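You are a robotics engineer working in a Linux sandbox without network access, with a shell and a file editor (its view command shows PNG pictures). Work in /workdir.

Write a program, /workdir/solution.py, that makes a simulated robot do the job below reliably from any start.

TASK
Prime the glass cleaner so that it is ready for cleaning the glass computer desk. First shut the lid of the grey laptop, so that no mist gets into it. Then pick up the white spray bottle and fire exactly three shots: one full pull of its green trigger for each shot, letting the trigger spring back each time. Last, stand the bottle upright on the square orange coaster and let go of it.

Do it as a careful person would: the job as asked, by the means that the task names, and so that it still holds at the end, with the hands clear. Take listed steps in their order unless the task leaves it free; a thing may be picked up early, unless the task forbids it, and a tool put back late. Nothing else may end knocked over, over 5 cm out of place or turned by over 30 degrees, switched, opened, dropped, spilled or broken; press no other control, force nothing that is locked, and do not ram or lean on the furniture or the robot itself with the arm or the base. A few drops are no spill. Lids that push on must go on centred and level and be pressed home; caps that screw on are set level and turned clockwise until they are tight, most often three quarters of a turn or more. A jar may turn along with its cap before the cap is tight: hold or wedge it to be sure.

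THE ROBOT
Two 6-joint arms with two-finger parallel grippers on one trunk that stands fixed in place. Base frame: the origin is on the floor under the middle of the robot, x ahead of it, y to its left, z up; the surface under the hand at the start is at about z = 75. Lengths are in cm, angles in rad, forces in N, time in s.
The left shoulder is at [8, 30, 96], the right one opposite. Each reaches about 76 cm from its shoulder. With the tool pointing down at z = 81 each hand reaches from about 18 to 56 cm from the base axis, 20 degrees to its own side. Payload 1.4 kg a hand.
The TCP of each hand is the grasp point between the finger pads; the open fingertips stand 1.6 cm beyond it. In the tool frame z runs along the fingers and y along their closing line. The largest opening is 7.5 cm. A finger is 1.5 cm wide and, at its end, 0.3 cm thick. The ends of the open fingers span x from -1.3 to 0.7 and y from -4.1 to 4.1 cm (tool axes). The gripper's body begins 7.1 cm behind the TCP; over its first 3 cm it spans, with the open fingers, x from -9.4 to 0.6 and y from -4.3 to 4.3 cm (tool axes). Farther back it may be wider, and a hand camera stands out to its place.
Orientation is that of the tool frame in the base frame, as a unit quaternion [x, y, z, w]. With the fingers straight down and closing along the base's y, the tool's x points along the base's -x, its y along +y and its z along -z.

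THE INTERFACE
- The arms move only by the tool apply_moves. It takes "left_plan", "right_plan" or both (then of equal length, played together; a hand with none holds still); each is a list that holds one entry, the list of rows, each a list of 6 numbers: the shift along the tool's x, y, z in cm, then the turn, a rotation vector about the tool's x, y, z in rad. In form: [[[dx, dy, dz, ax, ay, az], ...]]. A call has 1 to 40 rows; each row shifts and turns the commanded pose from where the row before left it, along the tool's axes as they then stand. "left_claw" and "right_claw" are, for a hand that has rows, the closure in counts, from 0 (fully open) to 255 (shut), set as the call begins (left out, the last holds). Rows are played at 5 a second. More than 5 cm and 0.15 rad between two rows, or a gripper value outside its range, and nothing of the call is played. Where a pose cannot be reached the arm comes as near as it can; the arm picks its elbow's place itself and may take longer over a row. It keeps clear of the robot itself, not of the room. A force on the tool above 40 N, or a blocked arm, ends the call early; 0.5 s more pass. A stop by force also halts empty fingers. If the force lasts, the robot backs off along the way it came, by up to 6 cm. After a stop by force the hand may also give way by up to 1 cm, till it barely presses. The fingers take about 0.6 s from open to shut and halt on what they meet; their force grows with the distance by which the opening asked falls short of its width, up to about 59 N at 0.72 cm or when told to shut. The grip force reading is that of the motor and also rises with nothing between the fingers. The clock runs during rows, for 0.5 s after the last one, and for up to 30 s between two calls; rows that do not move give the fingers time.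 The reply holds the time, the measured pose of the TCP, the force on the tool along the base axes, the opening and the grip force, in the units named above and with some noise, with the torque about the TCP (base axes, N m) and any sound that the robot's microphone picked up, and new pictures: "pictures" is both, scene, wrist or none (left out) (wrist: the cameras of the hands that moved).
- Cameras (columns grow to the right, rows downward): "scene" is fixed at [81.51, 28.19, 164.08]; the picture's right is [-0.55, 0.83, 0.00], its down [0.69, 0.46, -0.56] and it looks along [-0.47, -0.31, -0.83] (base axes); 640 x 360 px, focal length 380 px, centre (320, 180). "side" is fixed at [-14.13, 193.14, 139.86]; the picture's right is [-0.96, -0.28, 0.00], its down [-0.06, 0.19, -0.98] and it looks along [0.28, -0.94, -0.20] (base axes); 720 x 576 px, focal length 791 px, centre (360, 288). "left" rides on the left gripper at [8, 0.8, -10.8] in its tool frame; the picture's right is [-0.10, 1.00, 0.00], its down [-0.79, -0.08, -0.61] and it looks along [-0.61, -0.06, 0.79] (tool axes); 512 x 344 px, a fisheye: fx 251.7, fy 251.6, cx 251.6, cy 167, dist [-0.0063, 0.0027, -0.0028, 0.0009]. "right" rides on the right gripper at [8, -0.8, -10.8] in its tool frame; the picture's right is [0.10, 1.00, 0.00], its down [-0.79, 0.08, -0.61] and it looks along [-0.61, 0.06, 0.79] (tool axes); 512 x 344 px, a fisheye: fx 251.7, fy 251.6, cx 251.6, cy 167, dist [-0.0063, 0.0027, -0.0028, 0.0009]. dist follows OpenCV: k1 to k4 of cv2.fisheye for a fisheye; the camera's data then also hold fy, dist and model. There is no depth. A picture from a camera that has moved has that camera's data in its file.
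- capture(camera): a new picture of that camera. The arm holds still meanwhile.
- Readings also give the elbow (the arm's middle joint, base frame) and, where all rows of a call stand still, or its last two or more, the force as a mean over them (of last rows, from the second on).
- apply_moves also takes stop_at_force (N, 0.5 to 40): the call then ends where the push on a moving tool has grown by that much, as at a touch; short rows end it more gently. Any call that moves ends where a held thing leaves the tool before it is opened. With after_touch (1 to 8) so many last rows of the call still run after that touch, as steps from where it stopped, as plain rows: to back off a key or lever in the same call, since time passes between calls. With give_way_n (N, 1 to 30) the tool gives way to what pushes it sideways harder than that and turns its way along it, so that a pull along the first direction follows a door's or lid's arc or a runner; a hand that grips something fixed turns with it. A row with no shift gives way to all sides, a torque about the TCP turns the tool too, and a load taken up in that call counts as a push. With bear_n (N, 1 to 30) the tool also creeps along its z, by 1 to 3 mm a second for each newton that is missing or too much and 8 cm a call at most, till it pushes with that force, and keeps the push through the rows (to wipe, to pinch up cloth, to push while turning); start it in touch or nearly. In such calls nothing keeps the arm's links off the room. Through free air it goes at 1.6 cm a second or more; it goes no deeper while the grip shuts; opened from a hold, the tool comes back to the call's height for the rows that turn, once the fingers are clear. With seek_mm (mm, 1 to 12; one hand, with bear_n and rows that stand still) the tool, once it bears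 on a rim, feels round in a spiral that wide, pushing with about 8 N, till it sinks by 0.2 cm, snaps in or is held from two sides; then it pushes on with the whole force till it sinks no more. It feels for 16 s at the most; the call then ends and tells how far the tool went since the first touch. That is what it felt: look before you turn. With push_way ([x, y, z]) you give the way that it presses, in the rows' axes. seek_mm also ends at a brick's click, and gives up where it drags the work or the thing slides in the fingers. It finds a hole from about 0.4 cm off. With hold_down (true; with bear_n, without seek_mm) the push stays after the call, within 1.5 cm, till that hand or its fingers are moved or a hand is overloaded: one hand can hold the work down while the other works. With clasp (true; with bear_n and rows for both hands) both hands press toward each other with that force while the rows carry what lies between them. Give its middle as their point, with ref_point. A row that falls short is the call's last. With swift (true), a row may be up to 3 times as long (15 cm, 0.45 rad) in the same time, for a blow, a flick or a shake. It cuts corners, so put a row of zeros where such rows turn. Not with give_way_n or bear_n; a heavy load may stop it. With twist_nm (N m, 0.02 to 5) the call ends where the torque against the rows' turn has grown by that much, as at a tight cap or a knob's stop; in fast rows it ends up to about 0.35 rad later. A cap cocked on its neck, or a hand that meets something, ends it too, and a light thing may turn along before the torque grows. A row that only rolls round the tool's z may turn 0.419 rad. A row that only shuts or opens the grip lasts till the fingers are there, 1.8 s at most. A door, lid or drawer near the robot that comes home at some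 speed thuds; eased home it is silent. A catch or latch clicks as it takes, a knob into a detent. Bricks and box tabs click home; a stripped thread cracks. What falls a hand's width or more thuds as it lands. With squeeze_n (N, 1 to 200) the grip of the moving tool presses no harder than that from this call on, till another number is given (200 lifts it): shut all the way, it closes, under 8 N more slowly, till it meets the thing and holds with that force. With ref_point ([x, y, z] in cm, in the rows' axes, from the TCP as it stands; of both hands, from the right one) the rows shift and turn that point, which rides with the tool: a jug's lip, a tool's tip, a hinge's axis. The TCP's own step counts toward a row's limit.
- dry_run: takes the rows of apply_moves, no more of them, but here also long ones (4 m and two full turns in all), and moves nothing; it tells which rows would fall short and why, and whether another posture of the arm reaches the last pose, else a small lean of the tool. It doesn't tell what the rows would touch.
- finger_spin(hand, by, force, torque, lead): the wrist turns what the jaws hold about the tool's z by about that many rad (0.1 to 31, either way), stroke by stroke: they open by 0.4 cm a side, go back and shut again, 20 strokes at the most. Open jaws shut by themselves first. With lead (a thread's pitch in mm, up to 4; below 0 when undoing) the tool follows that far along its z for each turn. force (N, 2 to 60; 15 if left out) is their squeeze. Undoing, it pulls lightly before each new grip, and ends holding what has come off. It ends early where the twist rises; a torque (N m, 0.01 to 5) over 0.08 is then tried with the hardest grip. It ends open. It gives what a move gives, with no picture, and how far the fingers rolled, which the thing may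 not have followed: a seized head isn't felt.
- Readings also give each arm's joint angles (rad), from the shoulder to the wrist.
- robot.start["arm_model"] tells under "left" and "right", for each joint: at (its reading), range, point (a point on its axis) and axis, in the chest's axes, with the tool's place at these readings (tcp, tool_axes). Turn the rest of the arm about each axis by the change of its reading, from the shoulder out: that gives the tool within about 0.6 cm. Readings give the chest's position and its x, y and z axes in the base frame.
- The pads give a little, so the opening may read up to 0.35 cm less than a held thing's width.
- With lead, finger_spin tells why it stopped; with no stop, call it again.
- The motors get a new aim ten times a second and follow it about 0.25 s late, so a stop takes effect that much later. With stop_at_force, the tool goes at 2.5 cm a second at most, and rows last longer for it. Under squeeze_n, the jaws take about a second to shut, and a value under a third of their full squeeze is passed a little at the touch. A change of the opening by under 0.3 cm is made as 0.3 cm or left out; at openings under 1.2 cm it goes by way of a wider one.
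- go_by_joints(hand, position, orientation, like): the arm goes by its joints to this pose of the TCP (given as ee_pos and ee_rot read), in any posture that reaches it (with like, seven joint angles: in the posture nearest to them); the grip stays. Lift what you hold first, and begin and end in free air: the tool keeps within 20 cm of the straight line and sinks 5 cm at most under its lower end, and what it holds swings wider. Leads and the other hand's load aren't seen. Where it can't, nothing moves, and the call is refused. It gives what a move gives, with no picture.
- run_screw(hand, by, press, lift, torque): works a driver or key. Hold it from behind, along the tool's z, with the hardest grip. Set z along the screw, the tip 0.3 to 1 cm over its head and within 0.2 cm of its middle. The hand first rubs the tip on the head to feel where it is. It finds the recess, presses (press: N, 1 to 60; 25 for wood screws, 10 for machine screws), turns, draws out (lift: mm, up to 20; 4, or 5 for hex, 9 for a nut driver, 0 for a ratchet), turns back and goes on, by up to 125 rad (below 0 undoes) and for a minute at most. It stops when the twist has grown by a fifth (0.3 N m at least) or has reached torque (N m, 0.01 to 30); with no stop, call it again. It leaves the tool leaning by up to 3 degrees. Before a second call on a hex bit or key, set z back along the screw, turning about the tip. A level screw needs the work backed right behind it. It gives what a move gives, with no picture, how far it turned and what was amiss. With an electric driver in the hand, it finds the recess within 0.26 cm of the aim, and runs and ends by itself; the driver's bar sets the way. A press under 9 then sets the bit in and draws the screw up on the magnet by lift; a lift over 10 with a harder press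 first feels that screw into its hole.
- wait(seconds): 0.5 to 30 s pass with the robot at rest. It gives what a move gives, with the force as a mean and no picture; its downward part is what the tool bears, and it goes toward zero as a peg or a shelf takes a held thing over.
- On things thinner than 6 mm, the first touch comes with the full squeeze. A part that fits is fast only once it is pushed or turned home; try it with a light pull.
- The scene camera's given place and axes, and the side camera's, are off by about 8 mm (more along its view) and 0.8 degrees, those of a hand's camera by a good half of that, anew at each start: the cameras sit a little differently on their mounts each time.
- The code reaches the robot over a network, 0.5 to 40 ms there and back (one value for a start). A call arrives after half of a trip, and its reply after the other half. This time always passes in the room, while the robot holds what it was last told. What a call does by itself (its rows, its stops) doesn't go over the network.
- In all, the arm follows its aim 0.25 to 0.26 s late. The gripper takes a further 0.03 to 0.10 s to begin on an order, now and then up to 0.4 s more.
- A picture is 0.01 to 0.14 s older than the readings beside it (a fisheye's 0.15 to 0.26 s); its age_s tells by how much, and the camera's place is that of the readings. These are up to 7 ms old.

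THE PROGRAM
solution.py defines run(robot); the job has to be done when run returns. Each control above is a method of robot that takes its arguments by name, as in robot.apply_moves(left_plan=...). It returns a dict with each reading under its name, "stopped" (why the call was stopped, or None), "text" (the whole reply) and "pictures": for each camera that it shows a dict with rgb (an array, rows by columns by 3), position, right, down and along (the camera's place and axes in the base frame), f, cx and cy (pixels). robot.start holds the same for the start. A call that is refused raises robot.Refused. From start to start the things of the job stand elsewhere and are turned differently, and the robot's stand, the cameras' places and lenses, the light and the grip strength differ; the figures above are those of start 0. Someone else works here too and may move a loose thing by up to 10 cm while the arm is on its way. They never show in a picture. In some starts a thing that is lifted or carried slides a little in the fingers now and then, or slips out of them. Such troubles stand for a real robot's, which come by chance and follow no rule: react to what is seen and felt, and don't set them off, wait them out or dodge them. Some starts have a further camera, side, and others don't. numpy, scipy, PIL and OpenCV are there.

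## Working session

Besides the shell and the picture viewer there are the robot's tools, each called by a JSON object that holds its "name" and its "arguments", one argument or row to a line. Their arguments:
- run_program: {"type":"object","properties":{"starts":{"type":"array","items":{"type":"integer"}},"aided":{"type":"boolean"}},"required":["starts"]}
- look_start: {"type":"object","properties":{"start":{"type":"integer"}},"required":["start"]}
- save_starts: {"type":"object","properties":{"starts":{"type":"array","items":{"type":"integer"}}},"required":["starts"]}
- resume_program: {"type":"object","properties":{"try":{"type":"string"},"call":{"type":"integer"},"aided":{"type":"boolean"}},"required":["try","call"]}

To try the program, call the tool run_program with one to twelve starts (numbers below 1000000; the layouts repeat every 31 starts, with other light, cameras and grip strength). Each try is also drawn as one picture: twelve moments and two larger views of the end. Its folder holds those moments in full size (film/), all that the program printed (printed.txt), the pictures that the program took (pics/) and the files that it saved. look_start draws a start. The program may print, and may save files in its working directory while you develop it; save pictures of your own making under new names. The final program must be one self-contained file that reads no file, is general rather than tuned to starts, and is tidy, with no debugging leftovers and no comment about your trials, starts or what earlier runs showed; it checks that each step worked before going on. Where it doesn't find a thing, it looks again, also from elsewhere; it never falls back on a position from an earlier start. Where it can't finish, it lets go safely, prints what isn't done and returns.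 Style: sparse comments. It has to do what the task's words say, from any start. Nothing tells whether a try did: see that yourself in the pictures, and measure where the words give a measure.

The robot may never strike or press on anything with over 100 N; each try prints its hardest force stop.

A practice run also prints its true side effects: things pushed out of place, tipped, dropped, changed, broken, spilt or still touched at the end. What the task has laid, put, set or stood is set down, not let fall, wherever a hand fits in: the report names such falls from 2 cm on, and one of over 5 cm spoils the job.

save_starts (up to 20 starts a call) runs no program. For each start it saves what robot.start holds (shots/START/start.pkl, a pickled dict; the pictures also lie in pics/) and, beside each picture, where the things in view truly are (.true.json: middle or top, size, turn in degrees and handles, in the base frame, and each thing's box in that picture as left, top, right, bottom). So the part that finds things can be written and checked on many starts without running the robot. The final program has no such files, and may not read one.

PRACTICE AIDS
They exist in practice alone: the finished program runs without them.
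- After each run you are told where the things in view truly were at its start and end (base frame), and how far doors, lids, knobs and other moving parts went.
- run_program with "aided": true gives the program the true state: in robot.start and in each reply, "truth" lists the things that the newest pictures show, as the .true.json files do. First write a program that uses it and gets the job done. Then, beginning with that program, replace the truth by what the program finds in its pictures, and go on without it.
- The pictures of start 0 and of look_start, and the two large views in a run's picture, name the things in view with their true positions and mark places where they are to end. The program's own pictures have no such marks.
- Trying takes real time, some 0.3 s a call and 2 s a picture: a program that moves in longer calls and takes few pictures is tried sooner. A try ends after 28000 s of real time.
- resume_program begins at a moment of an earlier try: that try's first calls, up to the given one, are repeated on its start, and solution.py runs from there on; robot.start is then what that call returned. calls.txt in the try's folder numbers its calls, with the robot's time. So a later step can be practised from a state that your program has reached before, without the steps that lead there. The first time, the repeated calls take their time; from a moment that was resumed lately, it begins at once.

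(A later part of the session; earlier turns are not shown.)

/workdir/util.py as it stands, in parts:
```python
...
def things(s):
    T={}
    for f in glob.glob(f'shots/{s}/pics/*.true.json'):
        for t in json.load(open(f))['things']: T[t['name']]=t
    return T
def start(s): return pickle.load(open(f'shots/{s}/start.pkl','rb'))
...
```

```bash
cd /workdir; ls; cat kin.py mot.py cam.py
```

```text
bot0.py
cam.py
e1.py
e2.py
e3.py
fits.pkl
kin.py
mont.py
mot.py
par.pkl
par2.pkl
pics
runs
shots
solution.py
start0
summ.py
t1.py
t2.py
t3.py
t4.py
t5.py
t6.py
util.py
v
vis0.py
import numpy as np
from scipy.spatial.transform import Rotation as Rot

def rot(v):
    v=np.asarray(v,float); t=np.sqrt(v@v)
    if t<1e-12: return np.eye(3)
    x,y,z=v/t
    K=np.array([[0,-z,y],[z,0,-x],[-y,x,0]])
    return np.eye(3)+np.sin(t)*K+(1-np.cos(t))*K@K
def rotvec(R): return Rot.from_matrix(R).as_rotvec()
class Arm:
    def __init__(s,start,hand):
        m=start['arm_model'][hand]; idx=[0,1,3,4,5,6]
        c=np.array(start['chest position'])
        s.at=np.array(m['at'])[idx]; s.rng=np.array(m['range'])[idx]
        s.pt=np.array(m['point'])[idx]+c; s.ax=np.array(m['axis'])[idx]
        s.ax/=np.linalg.norm(s.ax,axis=1)[:,None]
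        s.tcp=np.array(m['tcp'])+c; s.R=np.array(m['tool_axes']).T
    def fk(s,q):
        R=np.eye(3);t=np.zeros(3);P=[];A=[]
        for i in range(6):
            P.append(R@s.pt[i]+t);A.append(R@s.ax[i])
            r=rot(s.ax[i]*(q[i]-s.at[i]))
            t=R@(s.pt[i]-r@s.pt[i])+t;R=R@r
        return R@s.tcp+t,R@s.R,np.array(P),np.array(A)
    def ik(s,p,R,q0=None,margin=0.0,it=60):
        q=(s.at if q0 is None else q0).copy()
        for k in range(it):
            pp,RR,P,A=s.fk(q)
            e=np.r_[p-pp,20*rotvec(R@RR.T)]
            if np.abs(e).max()<0.02: break
            J=np.vstack([np.cross(A,pp-P).T,20*A.T])
            d=np.linalg.solve(J.T@J+0.5*np.eye(6),J.T@e)
            d*=min(1,0.4/np.abs(d).max())
            q=np.clip(q+d,s.rng[:,0]+margin,s.rng[:,1]-margin)
        return q,np.linalg.norm(e)
    def slack(s,q): return np.minimum(q-s.rng[:,0],s.rng[:,1]-q).min()
def frame(heading,pitch):
    "tool z along heading, pitched down; closing line level; camera below"
    d=np.array([np.cos(heading),np.sin(heading),0]);Z=np.array([0,0,1.])
    z=np.cos(pitch)*d-np.sin(pitch)*Z; x=-np.sin(pitch)*d-np.cos(pitch)*Z
    return np.c_[x,np.cross(z,x),z]
D=np.radians
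Z=np.array([0,0,1.])
IDX=[0,1,3,4,5,6]
LOG=[]
def pose(r,h): return np.array(r[h+'_ee_pos']),Rot.from_quat(r[h+'_ee_rot']).as_matrix()
class Hand:
    def __init__(s,robot,h):
        s.robot=robot;s.h=h;s.arm=Arm(robot.start,h);s.r=robot.start
        s.goal=s.q();s.aim=s.q();s.bias=np.zeros(6);s.verbose=0
    def q(s): return np.array(s.r[s.h+'_joint angles'])[IDX]
    def pose(s): return s.arm.fk(s.q())[:2]
    def line(s,p,R,q=None):
        q=s.goal if q is None else q
        p0,R0=s.arm.fk(q)[:2];w=rotvec(R0.T@R)
        n=int(max(np.linalg.norm(p-p0)/2,np.linalg.norm(w)/0.08))+1;out=[]
        for f in np.arange(1,n+1)/n:
            q,e=s.arm.ik(p0+(p-p0)*f,R0@rot(w*f),q,0.03)
            if e>0.1: return None
            out.append(q)
        return out
    def play(s,qs,step=3.0,pad=2,claw=None,bias=None,**kw):
        qs=np.array([s.goal,*qs]);F=[s.arm.fk(q)[:2] for q in qs]
        L=np.r_[0,np.cumsum([max(np.linalg.norm(b[0]-a[0]),30*np.linalg.norm(rotvec(a[1].T@b[1])),25*np.abs(y-x).max())+1e-6 for a,b,x,y in zip(F,F[1:],qs,qs[1:])])]
        n=int(L[-1]/step)+1
        b0=s.aim-s.goal; b1=s.bias if bias is None else bias
        rows=[];a=s.arm.fk(s.aim)[:2]
        for f in np.arange(1,n+1)/n:
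            aim=np.array([np.interp(f*L[-1],L,qs[:,j]) for j in range(6)])+b0+(b1-b0)*f
            b=s.arm.fk(aim)[:2]
            rows.append([float(x) for x in (*(a[1].T@(b[0]-a[0])),*rotvec(a[1].T@b[1]))]);a=b
        rows+=[[0]*6]*pad
        q0=s.q()
        for i in range(0,len(rows),40):
            k={s.h+'_plan':[rows[i:i+40]],**kw}
            if claw is not None:k[s.h+'_claw']=claw
            s.r=s.robot.apply_moves(**k)
        s.goal=qs[-1];s.aim=aim;s.bias=b1
        p,R=s.pose();pg,Rg=s.arm.fk(s.goal)[:2]
        LOG.append(dict(h=s.h,q=s.q(),aim=s.aim,goal=s.goal,dq=qs[-1]-qs[-2],q0=q0,F=s.r[s.h+'_ft_force'],gap=s.r[s.h+'_finger_gap'],pic=s.r.get('pictures',{}).get(s.h),pose=(p,R)))
        extra=[l for l in s.r['text'].split('\n') if not l.startswith(('left','right','chest','clock'))]
        if s.verbose or extra or np.linalg.norm(p-pg)>2: print(s.h,'t',s.r['clock'],'goal',pg.round(1),'err',(p-pg).round(2),np.degrees(rotvec(R@Rg.T)).round(1),'F',s.r[s.h+'_ft_force'],'gap',s.r[s.h+'_finger_gap'],s.r[s.h+'_grip_force'],s.r['stopped'],extra)
    def to(s,p,R,**kw): s.play(s.line(np.array(p,float),R),**kw)
    def swing(s,q,**kw): s.play(np.linspace(s.goal,q,12)[1:],**kw)
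def truth(r,name):
    for t in r['truth']:
        if t['name']==name: return t
class Camera:
    """One picture with its lens; points are in the base frame."""

    def __init__(self, pic):
        self.rgb = np.asarray(pic["rgb"])
        self.h, self.w = self.rgb.shape[:2]
        self.p = np.array(pic["position"], float)
        u, _, vt = np.linalg.svd(np.array([pic["right"], pic["down"], pic["along"]], float).T)
        self.R = u @ vt
        self.f = np.array([pic["f"], pic.get("fy", pic["f"])], float)
        self.c = np.array([pic["cx"], pic["cy"]], float) - 0.5
        self.dist = np.array(pic["dist"], float) if pic.get("model") == "fisheye" else None

    def bend(self, t):
        k = self.dist
        return t * (1 + t * t * (k[0] + t * t * (k[1] + t * t * (k[2] + t * t * k[3]))))

    def project(self, pts):
        q = (np.asarray(pts, float) - self.p) @ self.R
        if self.dist is None:
            return q[..., :2] / np.maximum(q[..., 2:], 1e-3) * self.f + self.c
        r = np.maximum(np.hypot(q[..., 0], q[..., 1]), 1e-9)
        t = np.minimum(np.arctan2(r, q[..., 2]), 1.7)
        return q[..., :2] * (self.bend(t) / r)[..., None] * self.f + self.c

    def rays(self, px):
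        m = (np.asarray(px, float) - self.c) / self.f
        if self.dist is None:
            q = np.concatenate([m, np.ones_like(m[..., :1])], -1)
        else:
            d = np.maximum(np.linalg.norm(m, axis=-1, keepdims=True), 1e-9)
            t = d
            for _ in range(4):
                t = t + d - self.bend(t)
            q = np.concatenate([m / d * np.sin(t), np.cos(t)], -1)
        return q / np.linalg.norm(q, axis=-1, keepdims=True) @ self.R.T
```

```bash
cd /workdir; cat bot0.py vis0.py t6.py util.py mont.py; python -c "import pickle;print(pickle.load(open('par2.pkl','rb')))"
```

```text
from scipy.spatial import ConvexHull
WHITE,TEAL,PRINT=1,2,3
PAR=dict(cr=1.6,c0=20.8,c1=22.7,sr=1.0,nr=1.35,hw=1.3,zw=0.85,z0=24.95,z1=26.6,zu=5.85,tw=0.7,
 t0u=3.65,t1u=4.35,t1z=22.0,t2u=4.0,t2z=19.9,tt=0.35,
 h0u=-3.75,h0z=23.5,h1u=-3.5,h1z=23.1,h2u=-1.4,h2z=23.95,h3u=0.85,h3z=23.95,h4u=4.42,h4z=24.75,h5z=26.9,h6u=-2.05,h7u=-2.75,h7z=26.4,
 a0=4.9,b0=2.55,a1=5.25,b1=2.9,a2=5.1,b2=2.85,a3=4.2,b3=2.6,a4=2.6,b4=1.9,a5=1.6,b5=1.45,lz0=1.0,lz1=10.0,lu=4.85,ex=2.3,hb=0.2,ex3=2.2)
def ring(a,b,z,n=20,ex=2.0):
    t=np.arange(n)*2*np.pi/n
    c,s=np.cos(t),np.sin(t)
    return np.c_[a*np.sign(c)*np.abs(c)**(2/ex),b*np.sign(s)*np.abs(s)**(2/ex),np.full(n,z)]
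def slab(outline,half,bevel=0.0):
    o=np.array(outline,float); t=np.roll(o,-1,0)-o; t/=np.linalg.norm(t,axis=1)[:,None]
    n=t@[[0,1],[-1,0]]; m=n+np.roll(n,1,0); inset=o+bevel*m/(1+(n*np.roll(n,1,0)).sum(1))[:,None]
    return np.array([[u,sg*v,z] for pts,v in((o,half-bevel),(inset,half)) for u,z in pts for sg in(-1,1)])
def bottle_parts(P):
    g=type('o',(),P)
    R=[ring(g.a0,g.b0,0,24,g.ex),ring(g.a1,g.b1,0.8,24,g.ex),ring(g.a1,g.b1,10.3,24,g.ex),ring(g.a2,g.b2,11.6,24,g.ex),ring(g.a3,g.b3,13.7,24,g.ex3),ring(g.a4,g.b4,16.5,24),ring(g.a5,g.b5,18.2,24),ring(g.nr,g.nr,19.2,24),ring(g.nr,g.nr,g.c0,24)]
    parts=[(WHITE,np.vstack(R[0:5]))]+[(WHITE,np.vstack(R[i:i+2])) for i in range(4,8)]
    parts+=[(TEAL,np.vstack([ring(g.cr,g.cr,g.c0),ring(g.cr,g.cr,g.c1)])),
      (TEAL,np.vstack([ring(g.sr,g.sr,g.c1,12),ring(g.sr,g.sr,24.2,12)])),
      (TEAL,slab([(4.3,g.z0),(g.zu,g.z0),(g.zu,g.z1),(4.3,g.z1)],g.zw,0.1)),
      (TEAL,slab([(g.t0u-g.tt,24.8),(g.t1u-g.tt,g.t1z),(g.t1u+g.tt,g.t1z),(g.t0u+g.tt,24.8)],g.tw)),
      (TEAL,slab([(g.t1u-g.tt,g.t1z),(g.t1u+g.tt,g.t1z),(g.t2u+g.tt*.75,g.t2z),(g.t2u-g.tt*.75,g.t2z)],g.tw)),
      (WHITE,slab([(g.h2u,g.h2z),(g.h3u,g.h3z),(g.h4u,g.h4z),(g.h4u,g.h5z),(g.h6u,g.h6z),(g.h7u,g.h7z)],g.hw,g.hb)),
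      (WHITE,slab([(g.h0u,g.h0z),(g.h1u,g.h1z),(g.h2u,g.h2z),(g.h7u+.5,g.h7z),(g.h7u,g.h7z)],g.hw,g.hb))]
    return parts
class Model:
    def __init__(s,P):
        s.P=P;s.parts=bottle_parts(P)
        s.kind=np.array([k for k,_ in s.parts])
        s.planes=[];E=[]
        for k,v in s.parts:
            h=ConvexHull(v)
            s.planes.append(np.unique(h.equations.round(6),axis=0))
            for i,(tri,nb) in enumerate(zip(h.simplices,h.neighbors)):
                for j in range(3):
                    if nb[j]>i and h.equations[i,:3]@h.equations[nb[j],:3]<0.99999:
                        E.append([v[tri[j-1]],v[tri[j-2]],h.equations[i,:3],h.equations[nb[j],:3]])
        s.edges=np.array(E)
        g=type('o',(),P)
        t=ring(g.nr,g.nr,g.c0); L=[np.stack([t,np.roll(t,1,0)],1)]
        u=np.linspace(-g.lu,g.lu,13); v=g.b1*(1-np.abs(u/g.a1)**g.ex)**(1/g.ex)
        for sg in(1,):
            c=np.vstack([np.c_[u,sg*v,0*u+g.lz0],np.c_[u,sg*v,0*u+g.lz1][::-1]])
            L.append(np.stack([c,np.roll(c,1,0)],1))
        s.lines=np.vstack(L)
    def cast(s,eye,d):
        best=np.full(len(d),np.inf);part=np.full(len(d),-1)
        for i,pl in enumerate(s.planes):
            den=d@pl[:,:3].T; t=-(pl[:,:3]@eye+pl[:,3])/np.where(np.abs(den)<1e-9,1e-9,den)
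            a=np.where(den<0,t,-np.inf).max(1);b=np.where(den>=0,t,np.inf).min(1)
            hit=(a<b)&(a>0)&(a<best); best[hit]=a[hit];part[hit]=i
        kind=np.where(part<0,0,s.kind[part])
        q=eye+d*np.where(part<0,0,best)[:,None]
        kind[(part==0)&(q[:,1]>0)&(np.abs(q[:,0])<s.P['lu'])&(q[:,2]>s.P['lz0'])&(q[:,2]<s.P['lz1'])]=PRINT
        return kind,best,part
    def contour(s,eye,step):
        E=s.edges;w=E[:,0]-eye
        sil=((w*E[:,2]).sum(1)*(w*E[:,3]).sum(1))<0
        seg=np.vstack([E[sil,:2],s.lines])
        L=np.linalg.norm(seg[:,1]-seg[:,0],axis=1)
        n=np.maximum(1,np.round(L/step/np.where(seg[:,:,2].min(1)<18,2,1))).astype(int)
        idx=np.repeat(np.arange(len(seg)),n); f=(np.concatenate([np.arange(k) for k in n])+0.5)/n[idx]
        p=seg[idx,0]+(seg[idx,1]-seg[idx,0])*f[:,None]
        d=p-eye; dist=np.linalg.norm(d,axis=1); d/=dist[:,None]
        nr=np.cross(d,seg[idx,1]-seg[idx,0]); ln=np.linalg.norm(nr,axis=1); nr/=ln[:,None]+1e-9
        wt=np.minimum(1,ln/n[idx]/step)
        a=p+0.06*nr-eye;b=p-0.06*nr-eye
        ka,da,_=s.cast(eye,a/np.linalg.norm(a,axis=1)[:,None]);kb,db,_=s.cast(eye,b/np.linalg.norm(b,axis=1)[:,None])
        ok=(ka!=kb)&(np.minimum(da,db)>dist-1.2)
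        nr=np.where((ka>kb)[:,None],-nr,nr)
        return p[ok],nr[ok],np.maximum(ka,kb)[ok],np.minimum(ka,kb)[ok],wt[ok]
def tealness(rgb):
    r,g,b=np.moveaxis(rgb.astype(np.float32),-1,0)
    m=np.minimum(g,0.5*(g+b))-np.maximum(0,b-g)
    return np.clip((m-r)/(m+r+25),0,0.35)/0.35
def sample(img,px):
    px=px.astype(np.float32)
    return cv2.remap(img,px[...,0],px[...,1],cv2.INTER_LINEAR,borderMode=cv2.BORDER_REPLICATE)
def find_edges(cam,P,N,inner,reach):
    a=cam.project(P); n=cam.project(P+0.05*N)-a; scale=np.linalg.norm(n,axis=1)/0.05; n/=scale[:,None]*0.05
    s=np.arange(-reach-2,reach+2.01,0.5)
    px=a[:,None]+n[:,None]*s[:,None]
    col=sample(cam.smooth,px); teal=sample(cam.teal,px)
    grad=np.linalg.norm(col[:,5:-3]-col[:,3:-5],axis=2)/(25+0.15*(col[:,5:-3]+col[:,3:-5]).sum(2)/2)
    drop=teal[:,:-8]-teal[:,8:]
    s=s[4:-4]
    peak=np.zeros_like(grad,bool); peak[:,1:-1]=(grad[:,1:-1]>=grad[:,:-2])&(grad[:,1:-1]>grad[:,2:])
    q=np.where((inner>=TEAL)[:,None],np.clip(0.3+drop/0.6,0,1)*np.minimum(1,grad/0.3)*(0.6+0.4*np.minimum(1,grad)),np.minimum(1,grad/0.7)*(1-teal[:,:-8]))
    q=q*peak
    k=(q*np.exp(-0.5*(s/reach)**2*1.5)).argmax(1).clip(1,len(s)-2); i=np.arange(len(k))
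    g0,g1,g2=grad[i,k-1],grad[i,k],grad[i,k+1]
    off=s[k]+0.5*np.clip(0.5*(g0-g2)/np.minimum(g0-2*g1+g2,-1e-6),-1,1)
    inside=(a[:,0]>3)&(a[:,0]<cam.w-4)&(a[:,1]>3)&(a[:,1]<cam.h-4)
    return a,n,off,q[i,k]*inside,scale
def prep(cam):
    cam.smooth=cv2.GaussianBlur(cam.rgb.astype(np.float32),(0,0),0.6); cam.teal=tealness(cam.smooth); cam.cache={}; return maps(cam)
PIV=np.array([0,0,22.])
def refine(M,cam,o,R,sig,reaches=(12,9,6,4,3,2,2),prior=None):
    o0,R0=prior or (o,R)
    for reach in reaches:
        eye=R.T@(cam.p-o); dist=np.linalg.norm(eye-PIV)
        p,nr,inner,outer,wt=M.contour(eye,max(0.25,2*dist/cam.f[0]))
        P=o+p@R.T;N=nr@R.T
        a,n,off,q,scale=find_edges(cam,P,N,inner,reach)
        c=o+R@PIV
        J=np.c_[N,np.cross(P-c,N)]*scale[:,None]
        e=np.r_[c-(o0+R0@PIV),rotvec(R@R0.T)]; W=np.diag(1/np.array(sig)**2)
        x=np.zeros(6);base=q*wt*np.where(inner==TEAL,1,0.4)
        for it in range(6):
            r=off-J@x; w=base/(1+(r/(0.25*reach+0.2))**2)**2*0.5
            H=J.T@(J*w[:,None])+W
            x=np.linalg.solve(H,J.T@(w*off)-W@e)
        R=rot(x[3:])@R;o=c+x[:3]-R@PIV
    return o,R,dict(a=a,n=n,off=off-J@x,q=q,inner=inner,p=p,nr=nr,w=w,H=H,J=J,scale=scale)
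def draw(cam,M,o,R,size=420,zc=20,half=11):
    eye=R.T@(cam.p-o)
    p,nr,inner,outer,wt=M.contour(eye,0.25)
    c=cam.project(o+R@[0.5,0,zc]); rad=half*cam.f[0]/np.linalg.norm(eye-[0,0,zc]); k=size/2/rad
    A=np.array([[k,0,size/2-k*c[0]],[0,k,size/2-k*c[1]]])
    im=cv2.warpAffine(cam.rgb[:,:,::-1],A,(size,size),flags=cv2.INTER_CUBIC)
    for x,i in zip(cam.project(o+p@R.T)@A[:,:2].T+A[:,2],inner):
        cv2.circle(im,(int(round(x[0])),int(round(x[1]))),1,[(255,0,0),(0,0,255),(0,255,255)][i-1],-1)
    return im
def maps(cam):
    g=np.log(cam.smooth+25)
    gx=cv2.Sobel(g,-1,1,0)/8;gy=cv2.Sobel(g,-1,0,1)/8
    cam.ridges=[np.minimum(1,np.linalg.norm(gx*np.cos(a)+gy*np.sin(a),axis=2)/0.25) for a in np.arange(6)*np.pi/6]
    return cam
def shift_search(M,cam,o,R,span):
    eye=R.T@(cam.p-o); dist=np.linalg.norm(eye-PIV); scale=cam.f[0]/dist
    p,nr,inner,outer,wt=M.contour(eye,0.6)
    P=o+p@R.T; a=cam.project(P); n=cam.project(P+0.05*nr@R.T)-a; n/=np.linalg.norm(n,axis=1)[:,None]
    k=max(1,int(scale/5)); 
    if k not in cam.cache:
        small=lambda m:cv2.resize(m,None,fx=1/k,fy=1/k,interpolation=cv2.INTER_AREA)
        pad=lambda m:np.pad(cv2.GaussianBlur(m,(0,0),0.9),400)
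        cam.cache[k]=[pad(small(cam.teal))]+[pad(cv2.dilate(small(m),np.ones((3,3)))) for m in cam.ridges]
    T,*G=cam.cache[k]
    s=int(span*scale/k)+1;S=np.zeros((2*s+1,2*s+1),np.float32)
    def patch(m,x):
        i,j=np.clip(np.round((x+0.5)/k-0.5).astype(int)+400-s,0,np.array(m.shape[::-1])-2*s-1)
        return m[j:j+2*s+1,i:i+2*s+1]
    d=max(1.5*k,0.35*scale)
    teal=inner==TEAL; white=inner==WHITE
    for x,m,w in zip(a[teal],n[teal],wt[teal]/max(wt[teal].sum(),25)):
        S+=w*(patch(T,x-d*m)-0.7*patch(T,x+1.5*d*m))
    for x,m,w in zip(a[white],n[white],wt[white]/max(wt[white].sum(),25)):
        S+=w*(0.5*patch(G[int(round(np.arctan2(m[1],m[0])/np.pi*6))%6],x)-patch(T,x-2*d*m))
    j,i=np.unravel_index(S.argmax(),S.shape)
    return S[j,i],np.array([i-s,j-s])*k
def turn_about_camera(cam,o,R,shift):
    c=o+R@PIV; a=(c-cam.p)/np.linalg.norm(c-cam.p); b=cam.rays(cam.project(c)+shift)
    w=np.cross(a,b); T=rot(w)
    return cam.p+T@(c-cam.p)-R@PIV,R
from util import *
from kin import *
from scipy.optimize import minimize
np.set_printoptions(suppress=True,linewidth=150,precision=2)
for f in('cam','bot0','vis0'): exec(open(f+'.py').read())
FP=np.array([[0.55,3.98,1.5],[0.55,4.4,-1.4],[0.55,6.05,-5.35],[0.55,6.25,-6.3],[0.55,3.8,1.3],[0.55,4.25,-6.25],[-0.6,3.8,1.55],[-1.9,3.8,0.3],[-3.4,3.88,-1.4],[-4.7,3.97,-3.1]])
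SEG=[(0,1,14),(1,2,16),(2,3,4),(4,5,14),(6,7,6),(7,8,6),(8,9,6)]
def pts(FP):
    P=[];T=[]
    for sg in(1,-1):
        F=FP*[1,sg,1]
        for a,b,n in SEG:
            f=(np.arange(n)+.5)/n;P.append(F[a]+f[:,None]*(F[b]-F[a]));T.append(np.tile(F[b]-F[a],(n,1)))
    return np.vstack(P),np.vstack(T)
class Set:
    def __init__(s,items):
        s.G=0
        for pic,(p,R) in items:
            c=prep(Camera(pic));s.G=s.G+np.array(c.ridges)/len(items)
        c.p=R.T@(c.p-p);c.R=R.T@c.R;s.c=c;s.p0=c.p.copy();s.R0=c.R.copy()
        s.B=np.array([cv2.GaussianBlur(g,(0,0),1.5) for g in s.G]);s.F=np.array([cv2.GaussianBlur(g,(0,0),0.6) for g in s.G])
        P,T=pts(FP);t=c.project(P+0.01*T)-c.project(P);s.bin=np.round(np.arctan2(t[:,0],-t[:,1])/np.pi*6).astype(int)%6
    def score(s,x,P):
        from scipy.ndimage import map_coordinates
        q=s.c.project((P-s.p0-x[:3])@rot(x[3:]/100)+s.p0)
        return map_coordinates(s.F,[s.bin,q[:,1],q[:,0]],order=1).mean()
    def fit(s,P,x=None):
        if x is None:
            g=np.arange(-1.2,1.21,0.12);X=np.array(np.meshgrid(g,g,g)).reshape(3,-1).T
            q=np.round(s.c.project(P[None]-X[:,None])).astype(int)
            S=s.B[s.bin,q[...,1].clip(0,343),q[...,0].clip(0,511)].mean(1)-0.01*(X**2).sum(1)
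            x=np.r_[X[S.argmax()],0,0,0]
        r=minimize(lambda x:-s.score(x,P)+0.01*(x[:3]@x[:3])+0.008*(x[3:]@x[3:]),x,method='Nelder-Mead',options=dict(initial_simplex=x+np.vstack([np.zeros(6),np.diag([.06]*3+[.4]*3)]),xatol=0.005,fatol=1e-4))
        s.x=r.x;return r.x,s.score(r.x,P)
sets=[];names=[]
for run,ss in(('006',(2,16,17,27)),('005',(2,8,12,16,17,27))):
  for s in ss:
    L=pickle.load(open(f'runs/{run}_start{s}/log.pkl','rb'))
    for h in('left','right'):
        it=[(e['pic'],e['pose']) for e in L['log'] if e['h']==h and e['pic'] is not None and e['gap']>7]
        sets.append(Set(it if run=='006' else it[:1]));names.append((run,s,h))
for s in range(31):
    st=start(s)
    for h in('left','right'):
        sets.append(Set([(st['pictures'][h],(np.array(st[h+'_ee_pos']),Rot.from_quat(st[h+'_ee_rot']).as_matrix()))]));names.append(('st',s,h))
P=pts(FP)[0]
for S in sets:S.fit(P)
for it in range(3):
    free=[(i,j) for i in range(10) for j in((1,) if i not in(1,2) else (1,2))]+[(i,0) for i in(6,)]
    def mk(v):
        F=FP.copy()
        for (i,j),d in zip(free,v):F[i,j]+=d
        return F
    r=minimize(lambda v:-np.mean([S.score(S.x,pts(mk(v))[0]) for S in sets[:20]])+0.02*v@v,np.zeros(len(free)),method='Powell',options=dict(xtol=1e-2,ftol=1e-3,direc=0.03*np.eye(len(free))))
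    FP=mk(r.x);P=pts(FP)[0]
    R=[S.fit(P) for S in sets]
    X=np.array([r[0] for r in R]);sc=np.array([r[1] for r in R])
    print(it,sc.mean(),'mean',X[20:].mean(0),'std',X[20:].std(0))
print(FP.round(2).tolist())
for n,r in sorted(zip(names,R),key=lambda a:(a[0][1],a[0][2])):
    if n[1] in(2,16,17,27,8): print(n,r[0],'%.2f'%r[1], (np.array([0,0,0.])-r[0][:3])-np.cross(r[0][3:]/100,-sets[names.index(n)].p0))
print(np.sort(sc[20:]))
import numpy as np,cv2,json,pickle,glob,os
from mont import mont
def loadpic(path):
    path=path[:-4] if path.endswith('.png') else path
    d=json.load(open(path+'.json')); d['rgb']=cv2.imread(path+'.png')[:,:,::-1].copy(); return d
def things(s):
    T={}
    for f in glob.glob(f'shots/{s}/pics/*.true.json'):
        for t in json.load(open(f))['things']: T[t['name']]=t
    return T
def start(s): return pickle.load(open(f'shots/{s}/start.pkl','rb'))
def true_bottle(t):
    psi=np.radians(t['yaw']+180); u=np.array([np.cos(psi),np.sin(psi),0]); v=np.array([-u[1],u[0],0])
    return np.array(t['centre'])-[0,0,13.5]-0.55*u, np.c_[u,v,[0,0,1]]
import sys,cv2,numpy as np
def mont(files,out,cols=3,scale=1.0,labels=None):
    ims=[cv2.imread(f) if isinstance(f,str) else f for f in files]
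    h=max(i.shape[0] for i in ims);w=max(i.shape[1] for i in ims)
    rows=(len(ims)+cols-1)//cols
    M=np.zeros((rows*h,cols*w,3),np.uint8)
    for k,i in enumerate(ims):
        i=i.copy()
        cv2.putText(i,str(labels[k] if labels else k),(4,18),0,0.6,(0,255,255),2)
        M[(k//cols)*h:(k//cols)*h+i.shape[0],(k%cols)*w:(k%cols)*w+i.shape[1]]=i
    if scale!=1: M=cv2.resize(M,None,fx=scale,fy=scale,interpolation=cv2.INTER_AREA if scale<1 else cv2.INTER_CUBIC)
    cv2.imwrite(out,M)
{'cr': np.float64(1.6482088552608132), 'c0': np.float64(20.837675109617575), 'c1': np.float64(22.6056204011511), 'sr': np.float64(1.031279561759141), 'nr': np.float64(1.3886798686291495), 'hw': np.float64(1.1799741477426795), 'zw': np.float64(0.7328007597735681), 'z0': np.float64(25.141665185009664), 'z1': np.float64(26.71239943964274), 'zu': 5.85, 'tw': np.float64(0.6066915598464889), 't0u': np.float64(3.534083591328369), 't1u': np.float64(4.32417754842997), 't1z': np.float64(22.089123785319423), 't2u': np.float64(4.100781041725781), 't2z': np.float64(20.114448864189843), 'tt': np.float64(0.3728234039275035), 'h0u': np.float64(-3.9905810344145234), 'h0z': np.float64(23.043130735633337), 'h1u': np.float64(-3.361272114712164), 'h1z': np.float64(22.489385062211056), 'h2u': np.float64(-1.5147032857898288), 'h2z': np.float64(23.65390293931463), 'h3u': np.float64(1.3719317218620786), 'h3z': np.float64(23.89066488022168), 'h4u': np.float64(4.3912306596735755), 'h4z': np.float64(24.84323537618753), 'h5z': 27.0, 'h6u': np.float64(-2.179710966255264), 'h7u': np.float64(-3.0774305147295684), 'h7z': np.float64(26.132060510120006), 'a0': np.float64(4.823918047451899), 'b0': np.float64(2.4868697859896187), 'a1': 5.25, 'b1': 2.9, 'a2': np.float64(4.774736730772824), 'b2': np.float64(2.482753783910914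), 'a3': np.float64(3.722241802102468), 'b3': np.float64(2.1429153382839448), 'a4': np.float64(2.2377547265598916), 'b4': np.float64(2.034814980060281), 'a5': np.float64(1.4133758303361907), 'b5': np.float64(1.4137353557951566), 'lz0': np.float64(1.2718624251733577), 'lz1': np.float64(9.936376659968278), 'lu': np.float64(4.894879161216424), 'ex': np.float64(2.8598066242556603), 'hb': np.float64(0.08469473568081345), 'ex3': np.float64(2.435299024446207), 'h6z': np.float64(26.674669223451644)}
```

```bash
cd /workdir; cat e3.py; ls runs; ls runs/*; ls shots/0 shots/0/pics
```

```text
def run(robot):
    import pickle
    t=truth(robot.start,'spray bottle'); psi=D(t['yaw']+180)
    u=np.array([np.cos(psi),np.sin(psi),0])
    o=np.array(t['centre'])*[1,1,0]+75*Z-0.3*u
    for h,sg in(('left',1),('right',-1)):
        H=Hand(robot,h);arm=H.arm
        park=arm.ik(np.array([34,36*sg,108]),frame(D(5*sg),D(45)))[0]
        H.swing(park,pictures='wrist')
        look=arm.ik(np.array([32,20*sg,108]),frame(D(-35*sg),D(48)))[0]
        H.swing(look,pictures='wrist')
        rad=np.arctan2(o[1]-30*sg,o[0]-6)
        for dh,pit,back,up in((0,45,9,33),(-50,40,7,29),(50,40,7,29),(25,5,9,21),(-25,5,9,21)):
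            hd=rad+D(dh); d=np.array([np.cos(hd),np.sin(hd),0])
            p,R=o-back*d+up*Z,frame(hd,D(pit))
            q,e=arm.ik(p,R)
            q2,e2=arm.ik(p-2*d+Z*(38-up),frame(hd,D(30)))
            if max(e,e2)>0.1 or min(arm.slack(q),arm.slack(q2))<0.05: continue
            H.swing(q2,pad=0);H.swing(q,pictures='wrist');H.swing(q2,pad=0)
        H.swing(arm.ik(np.array([36,25*sg,112]),frame(D(-20*sg),D(15)))[0],pictures='wrist')
        H.play([H.goal],claw=170,pictures='wrist',pad=5)
        H.swing(park,claw=0)
    r=robot.apply_moves(right_plan=[[[0,0,-4,0,0,0]]*8]); print(r['stopped'],r['text'][-400:])
    r=robot.apply_moves(right_plan=[[[0,0,0,0,0,0]]*3]); print(r['right_ee_pos'])
    pickle.dump(dict(log=LOG,start={k:v for k,v in robot.start.items() if k!='pictures'}),open('log.pkl','wb'))
003_start3
004_start3
005_start12
005_start16
005_start17
005_start2
005_start27
005_start8
006_start16
006_start17
006_start2
006_start27
runs/003_start3:
calls.txt
film
film.png
pics
printed.txt
solution.py

runs/004_start3:
calls.txt
film
film.png
pics
printed.txt
solution.py

runs/005_start12:
calls.txt
film
film.png
log.pkl
pics
printed.txt
solution.py

runs/005_start16:
calls.txt
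film
film.png
log.pkl
pics
printed.txt
solution.py

runs/005_start17:
calls.txt
film
film.png
log.pkl
pics
printed.txt
solution.py

runs/005_start2:
calls.txt
film
film.png
log.pkl
pics
printed.txt
solution.py

runs/005_start27:
calls.txt
film
film.png
log.pkl
pics
printed.txt
solution.py

runs/005_start8:
calls.txt
film
film.png
log.pkl
pics
printed.txt
solution.py

runs/006_start16:
calls.txt
film
film.png
log.pkl
pics
printed.txt
solution.py

runs/006_start17:
calls.txt
film
film.png
log.pkl
pics
printed.txt
solution.py

runs/006_start2:
calls.txt
film
film.png
log.pkl
pics
printed.txt
solution.py

runs/006_start27:
calls.txt
film
film.png
log.pkl
pics
printed.txt
solution.py
shots/0:
pics
start.pkl

shots/0/pics:
000_left.json
000_left.png
000_left.true.json
000_right.json
000_right.png
000_right.true.json
000_scene.json
000_scene.png
000_scene.true.json
000_side.json
000_side.png
000_side.true.json
```

View /workdir/start0/pics/000_scene.png

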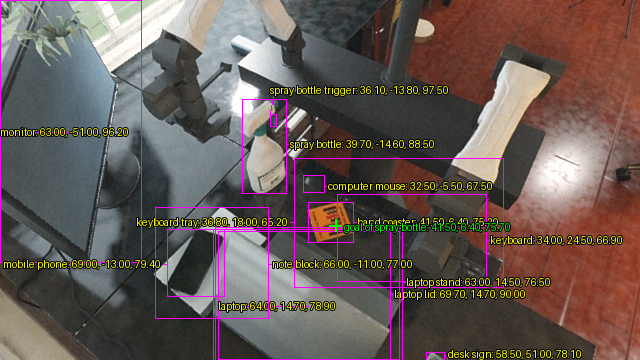

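View /workdir/start0/pics/000_side.png

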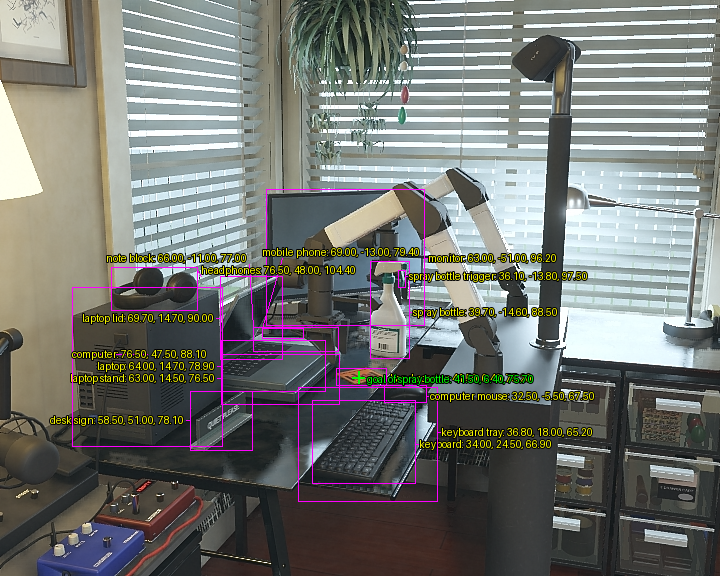

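```bash
cd /workdir; python -c "
from util import *
for s in range(31):
    T=things(s)
    b=T['spray bottle'];c=T['band coaster'];l=T['laptop']
    st=start(s)
    print(s,'bottle',b['centre'][:2],'nozzle',round((b['yaw']+360)%360-180),'coaster',c['centre'][:2],'lap',l['centre'][:2],'cam',np.round(st['pictures']['scene']['position']), round(st['pictures']['scene']['f']), st['pictures']['scene']['rgb'].shape[:2])
st=start(0)
print(st['arm_model']['right'])
print([ (k,v) for k,v in things(0).items()])
"
```

```text
0 bottle [39.7, -14.6] nozzle 169 coaster [41.5, 6.4] lap [64.0, 14.7] cam [ 82.  28. 164.] 380 (360, 640)
1 bottle [39.0, -4.0] nozzle 119 coaster [40.0, 14.8] lap [64.0, 14.7] cam [ 73.  44. 160.] 429 (360, 640)
2 bottle [48.7, -4.1] nozzle -71 coaster [44.7, 14.5] lap [69.0, 9.7] cam [ 85.  42. 155.] 464 (360, 640)
3 bottle [42.7, -16.4] nozzle 18 coaster [41.4, 8.9] lap [64.0, 14.7] cam [ 80.  55. 144.] 471 (360, 640)
4 bottle [36.7, -17.6] nozzle 175 coaster [36.5, 4.0] lap [59.0, 14.7] cam [ 81.  75. 176.] 494 (360, 640)
5 bottle [42.2, -26.3] nozzle 12 coaster [39.1, 5.9] lap [64.0, 9.7] cam [ 76.  34. 163.] 398 (360, 640)
6 bottle [48.1, -17.6] nozzle 119 coaster [46.0, 0.3] lap [69.0, 9.7] cam [ 87.  59. 189.] 494 (360, 640)
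7 bottle [39.9, -10.6] nozzle -133 coaster [36.1, 4.5] lap [59.0, 14.7] cam [ 86. -30. 156.] 494 (360, 640)
8 bottle [44.9, -14.5] nozzle -81 coaster [41.9, 11.8] lap [64.0, 14.7] cam [ 86. -52. 142.] 494 (360, 640)
9 bottle [33.8, -8.1] nozzle -95 coaster [35.8, 8.9] lap [59.0, 14.7] cam [ 85. -23. 160.] 494 (360, 640)
10 bottle [49.9, -8.5] nozzle 81 coaster [45.6, 6.3] lap [69.0, 14.7] cam [ 62.  50. 161.] 494 (360, 640)
11 bottle [42.4, -9.1] nozzle -89 coaster [39.7, 3.4] lap [64.0, 9.7] cam [ 90. -37. 150.] 494 (360, 640)
12 bottle [52.1, -10.1] nozzle -139 coaster [44.4, 6.7] lap [69.0, 14.7] cam [ 62.  54. 157.] 494 (360, 640)
13 bottle [52.1, -15.2] nozzle 3 coaster [45.4, 4.9] lap [69.0, 14.7] cam [ 88.  50. 148.] 466 (360, 640)
14 bottle [42.2, -23.3] nozzle 4 coaster [37.3, -11.1] lap [59.0, 9.7] cam [ 81. -51. 140.] 425 (360, 640)
15 bottle [51.7, -15.2] nozzle 79 coaster [46.7, 16.4] lap [69.0, 14.7] cam [ 93.  46. 148.] 446 (360, 640)
16 bottle [44.9, -17.1] nozzle 133 coaster [40.6, -1.3] lap [64.0, 14.7] cam [ 79.  49. 152.] 449 (360, 640)
17 bottle [39.7, -13.3] nozzle 49 coaster [41.7, 6.5] lap [64.0, 14.7] cam [ 87. -31. 159.] 494 (360, 640)
18 bottle [39.9, -12.1] nozzle 122 coaster [42.0, 10.1] lap [64.0, 14.7] cam [ 72.  38. 164.] 396 (360, 640)
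19 bottle [44.8, -5.9] nozzle 73 coaster [45.8, 13.1] lap [69.0, 9.7] cam [ 93.  46. 144.] 478 (360, 640)
20 bottle [36.2, -14.8] nozzle -103 coaster [36.4, 12.5] lap [59.0, 14.7] cam [ 85. -50. 140.] 494 (360, 640)
21 bottle [39.9, -0.6] nozzle -25 coaster [40.1, 10.6] lap [64.0, 14.7] cam [ 95. -26. 154.] 494 (360, 640)
22 bottle [45.2, -14.3] nozzle -51 coaster [41.8, 9.7] lap [64.0, 14.7] cam [ 80.  75. 179.] 494 (360, 640)
23 bottle [46.6, -13.7] nozzle 77 coaster [39.7, 15.1] lap [64.0, 14.7] cam [ 42. 127. 190.] 494 (360, 640)
24 bottle [34.4, -9.9] nozzle 6 coaster [35.2, 4.4] lap [59.0, 14.7] cam [ 72.  33. 164.] 390 (360, 640)
25 bottle [47.1, -10.0] nozzle 120 coaster [40.1, 17.8] lap [64.0, 14.7] cam [ 96.   3. 159.] 433 (360, 640)
26 bottle [41.9, -1.2] nozzle 49 coaster [42.5, 12.0] lap [64.0, 14.7] cam [ 88. -33. 157.] 494 (360, 640)
27 bottle [47.5, -15.1] nozzle -4 coaster [39.9, 10.3] lap [64.0, 14.7] cam [ 84.  46. 151.] 445 (360, 640)
28 bottle [35.5, -2.9] nozzle 151 coaster [36.3, 10.1] lap [59.0, 9.7] cam [ 76.  48. 149.] 494 (360, 640)
29 bottle [48.4, -18.7] nozzle 170 coaster [46.2, -2.8] lap [69.0, 14.7] cam [ 78.  40. 162.] 408 (360, 640)
30 bottle [50.7, -18.6] nozzle -70 coaster [47.8, 19.2] lap [69.0, 14.7] cam [ 91.  49. 146.] 448 (360, 640)
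{'at': [-0.00541, 0.4667, 0.0, 1.62926, 1.04353, 1.57586, -0.00611], 'range': [[-2.58309, 3.01942], [-1.53589, 2.05949], [0.0, 0.0], [0.03491, 3.05433], [-1.53589, 1.53589], [0.03491, 3.10669], [-2.05949, 2.05949]], 'point': [[6.0, -30.0, -4.09], [8.0, -30.01, 0.0], [8.0, -30.01, 0.0], [19.88, -30.07, 23.58], [44.09, -30.2, 16.48], [48.05, -30.23, 9.09], [44.11, -30.22, 5.55]], 'axis': [[0.0, 0.0, 1.0], [0.0054, 1.0, 0.0], [0.0, 0.0, 0.0], [0.0054, 1.0, 0.0], [0.0054, 1.0, 0.0], [-1.0, 0.0054, -0.0022], [0.0021, -0.0051, -1.0]], 'slides': [False, False, False, False, False, False, False], 'tcp': [39.74, -30.29, -7.55], 'tool_axes': [[-1.0, -0.0007, -0.0021], [-0.0007, 1.0, -0.0051], [0.0021, -0.0051, -1.0]]}
[('laptop lid', {'name': 'laptop lid', 'centre': [69.7, 14.7, 90.0], 'handles': [[63.9, 14.7, 100.2]], 'moves': 'turns', 'axis': [0.0, 1.0, 0.0], 'pivot': [75.3, 14.7, 80.2], 'now': 60.0, 'shut_open': [0.0, 115.0], 'box': [26, 254, 262, 400]}), ('spray bottle', {'name': 'spray bottle', 'centre': [39.7, -14.6, 88.5], 'size': [11.1, 5.8, 27.0], 'yaw': -11.0, 'tilt': 0, 'foot_top_z': [75.0, 102.0], 'box': [-30, 106, 14, 215]}), ('spray bottle trigger', {'name': 'spray bottle trigger', 'centre': [36.1, -13.8, 97.5], 'handles': [[35.4, -13.7, 97.0]], 'moves': 'turns', 'axis': [-0.2, -0.98, 0.0], 'pivot': [36.5, -13.9, 99.8], 'now': -0.0, 'shut_open': [0.0, 20.0]}), ('band coaster', {'name': 'band coaster', 'centre': [41.5, 6.4, 75.2], 'size': [9.5, 9.5, 0.4], 'yaw': -130.0, 'tilt': 0, 'foot_top_z': [75.0, 75.4], 'box': [42, 69, 113, 166]}), ('keyboard', {'name': 'keyboard', 'centre': [34.0, 24.5, 66.9], 'size': [44.0, 13.5, 2.6], 'yaw': -89.0, 'tilt': 0, 'foot_top_z': [65.6, 68.2], 'box': [45, -36, 397, 80]}), ('keyboard tray', {'name': 'keyboard tray', 'centre': [36.8, 18.0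, 65.2], 'handles': [[21.7, 18.0, 65.0]], 'moves': 'slides', 'axis': [-1.0, 0.0, 0.0], 'now': 21.0, 'shut_open': [0.0, 24.0], 'box': [-19, -70, 436, 108]}), ('desk sign', {'name': 'desk sign', 'centre': [58.5, 51.0, 78.1], 'size': [20.0, 3.6, 6.2], 'yaw': -94.0, 'tilt': 0, 'foot_top_z': [75.0, 81.2], 'box': [381, 183, 463, 231]}), ('laptop', {'name': 'laptop', 'centre': [64.0, 14.7, 78.9], 'size': [32.5, 23.5, 1.8], 'yaw': -90.0, 'tilt': 0, 'foot_top_z': [78.0, 79.8], 'box': [56, 188, 278, 290]}), ('laptop stand', {'name': 'laptop stand', 'centre': [63.0, 14.5, 76.5], 'size': [33.0, 26.0, 3.0], 'yaw': -90.0, 'tilt': 0, 'foot_top_z': [75.0, 78.0], 'box': [54, 164, 278, 263]}), ('monitor', {'name': 'monitor', 'centre': [63.0, -51.0, 96.2], 'size': [56.0, 14.4, 42.5], 'yaw': -137.0, 'tilt': 0, 'foot_top_z': [75.0, 117.5], 'box': [-31, 200, 106, 418]}), ('computer mouse', {'name': 'computer mouse', 'centre': [32.5, -5.5, 67.5], 'size': [6.3, 11.2, 3.8], 'yaw': -70.0, 'tilt': 0, 'foot_top_z': [65.6, 69.4], 'box': [4, 22, 69, 98]}), ('note block', {'name': 'note block', 'centre': [66.0, -11.0, 77.0], 'size': [15.0, 22.0, 4.0], 'yaw': -93.0, 'tilt': 0, 'foot_top_z': [75.0, 79.0], 'box': [17, 197, 119, 283]}), ('mobile phone', {'name': 'mobile phone', 'centre': [69.0, -13.0, 79.4], 'size': [7.3, 15.2, 0.9], 'yaw': -75.0, 'tilt': 0, 'foot_top_z': [79.0, 79.9], 'box': [37, 234, 101, 283]}), ('monitor power button', {'name': 'monitor power button', 'centre': [43.5, -66.8, 84.6], 'handles': [[43.4, -66.6, 84.6]], 'moves': 'slides', 'axis': [0.68, -0.73, 0.0], 'now': -0.0, 'shut_open': [0.0, 0.2]}), ('computer', {'name': 'computer', 'centre': [76.5, 47.5, 88.1], 'size': [17.0, 31.0, 26.2], 'yaw': 0.0, 'tilt': 0, 'foot_top_z': [75.0, 101.2], 'box': [272, 208, 521, 409]}), ('headphones',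 {'name': 'headphones', 'centre': [76.5, 48.0, 104.4], 'size': [14.5, 16.1, 6.5], 'yaw': -20.0, 'tilt': 0, 'foot_top_z': [101.2, 107.7], 'handles': [[79.1, 55.0, 102.7]], 'box': [316, 365, 445, 445]})]
```

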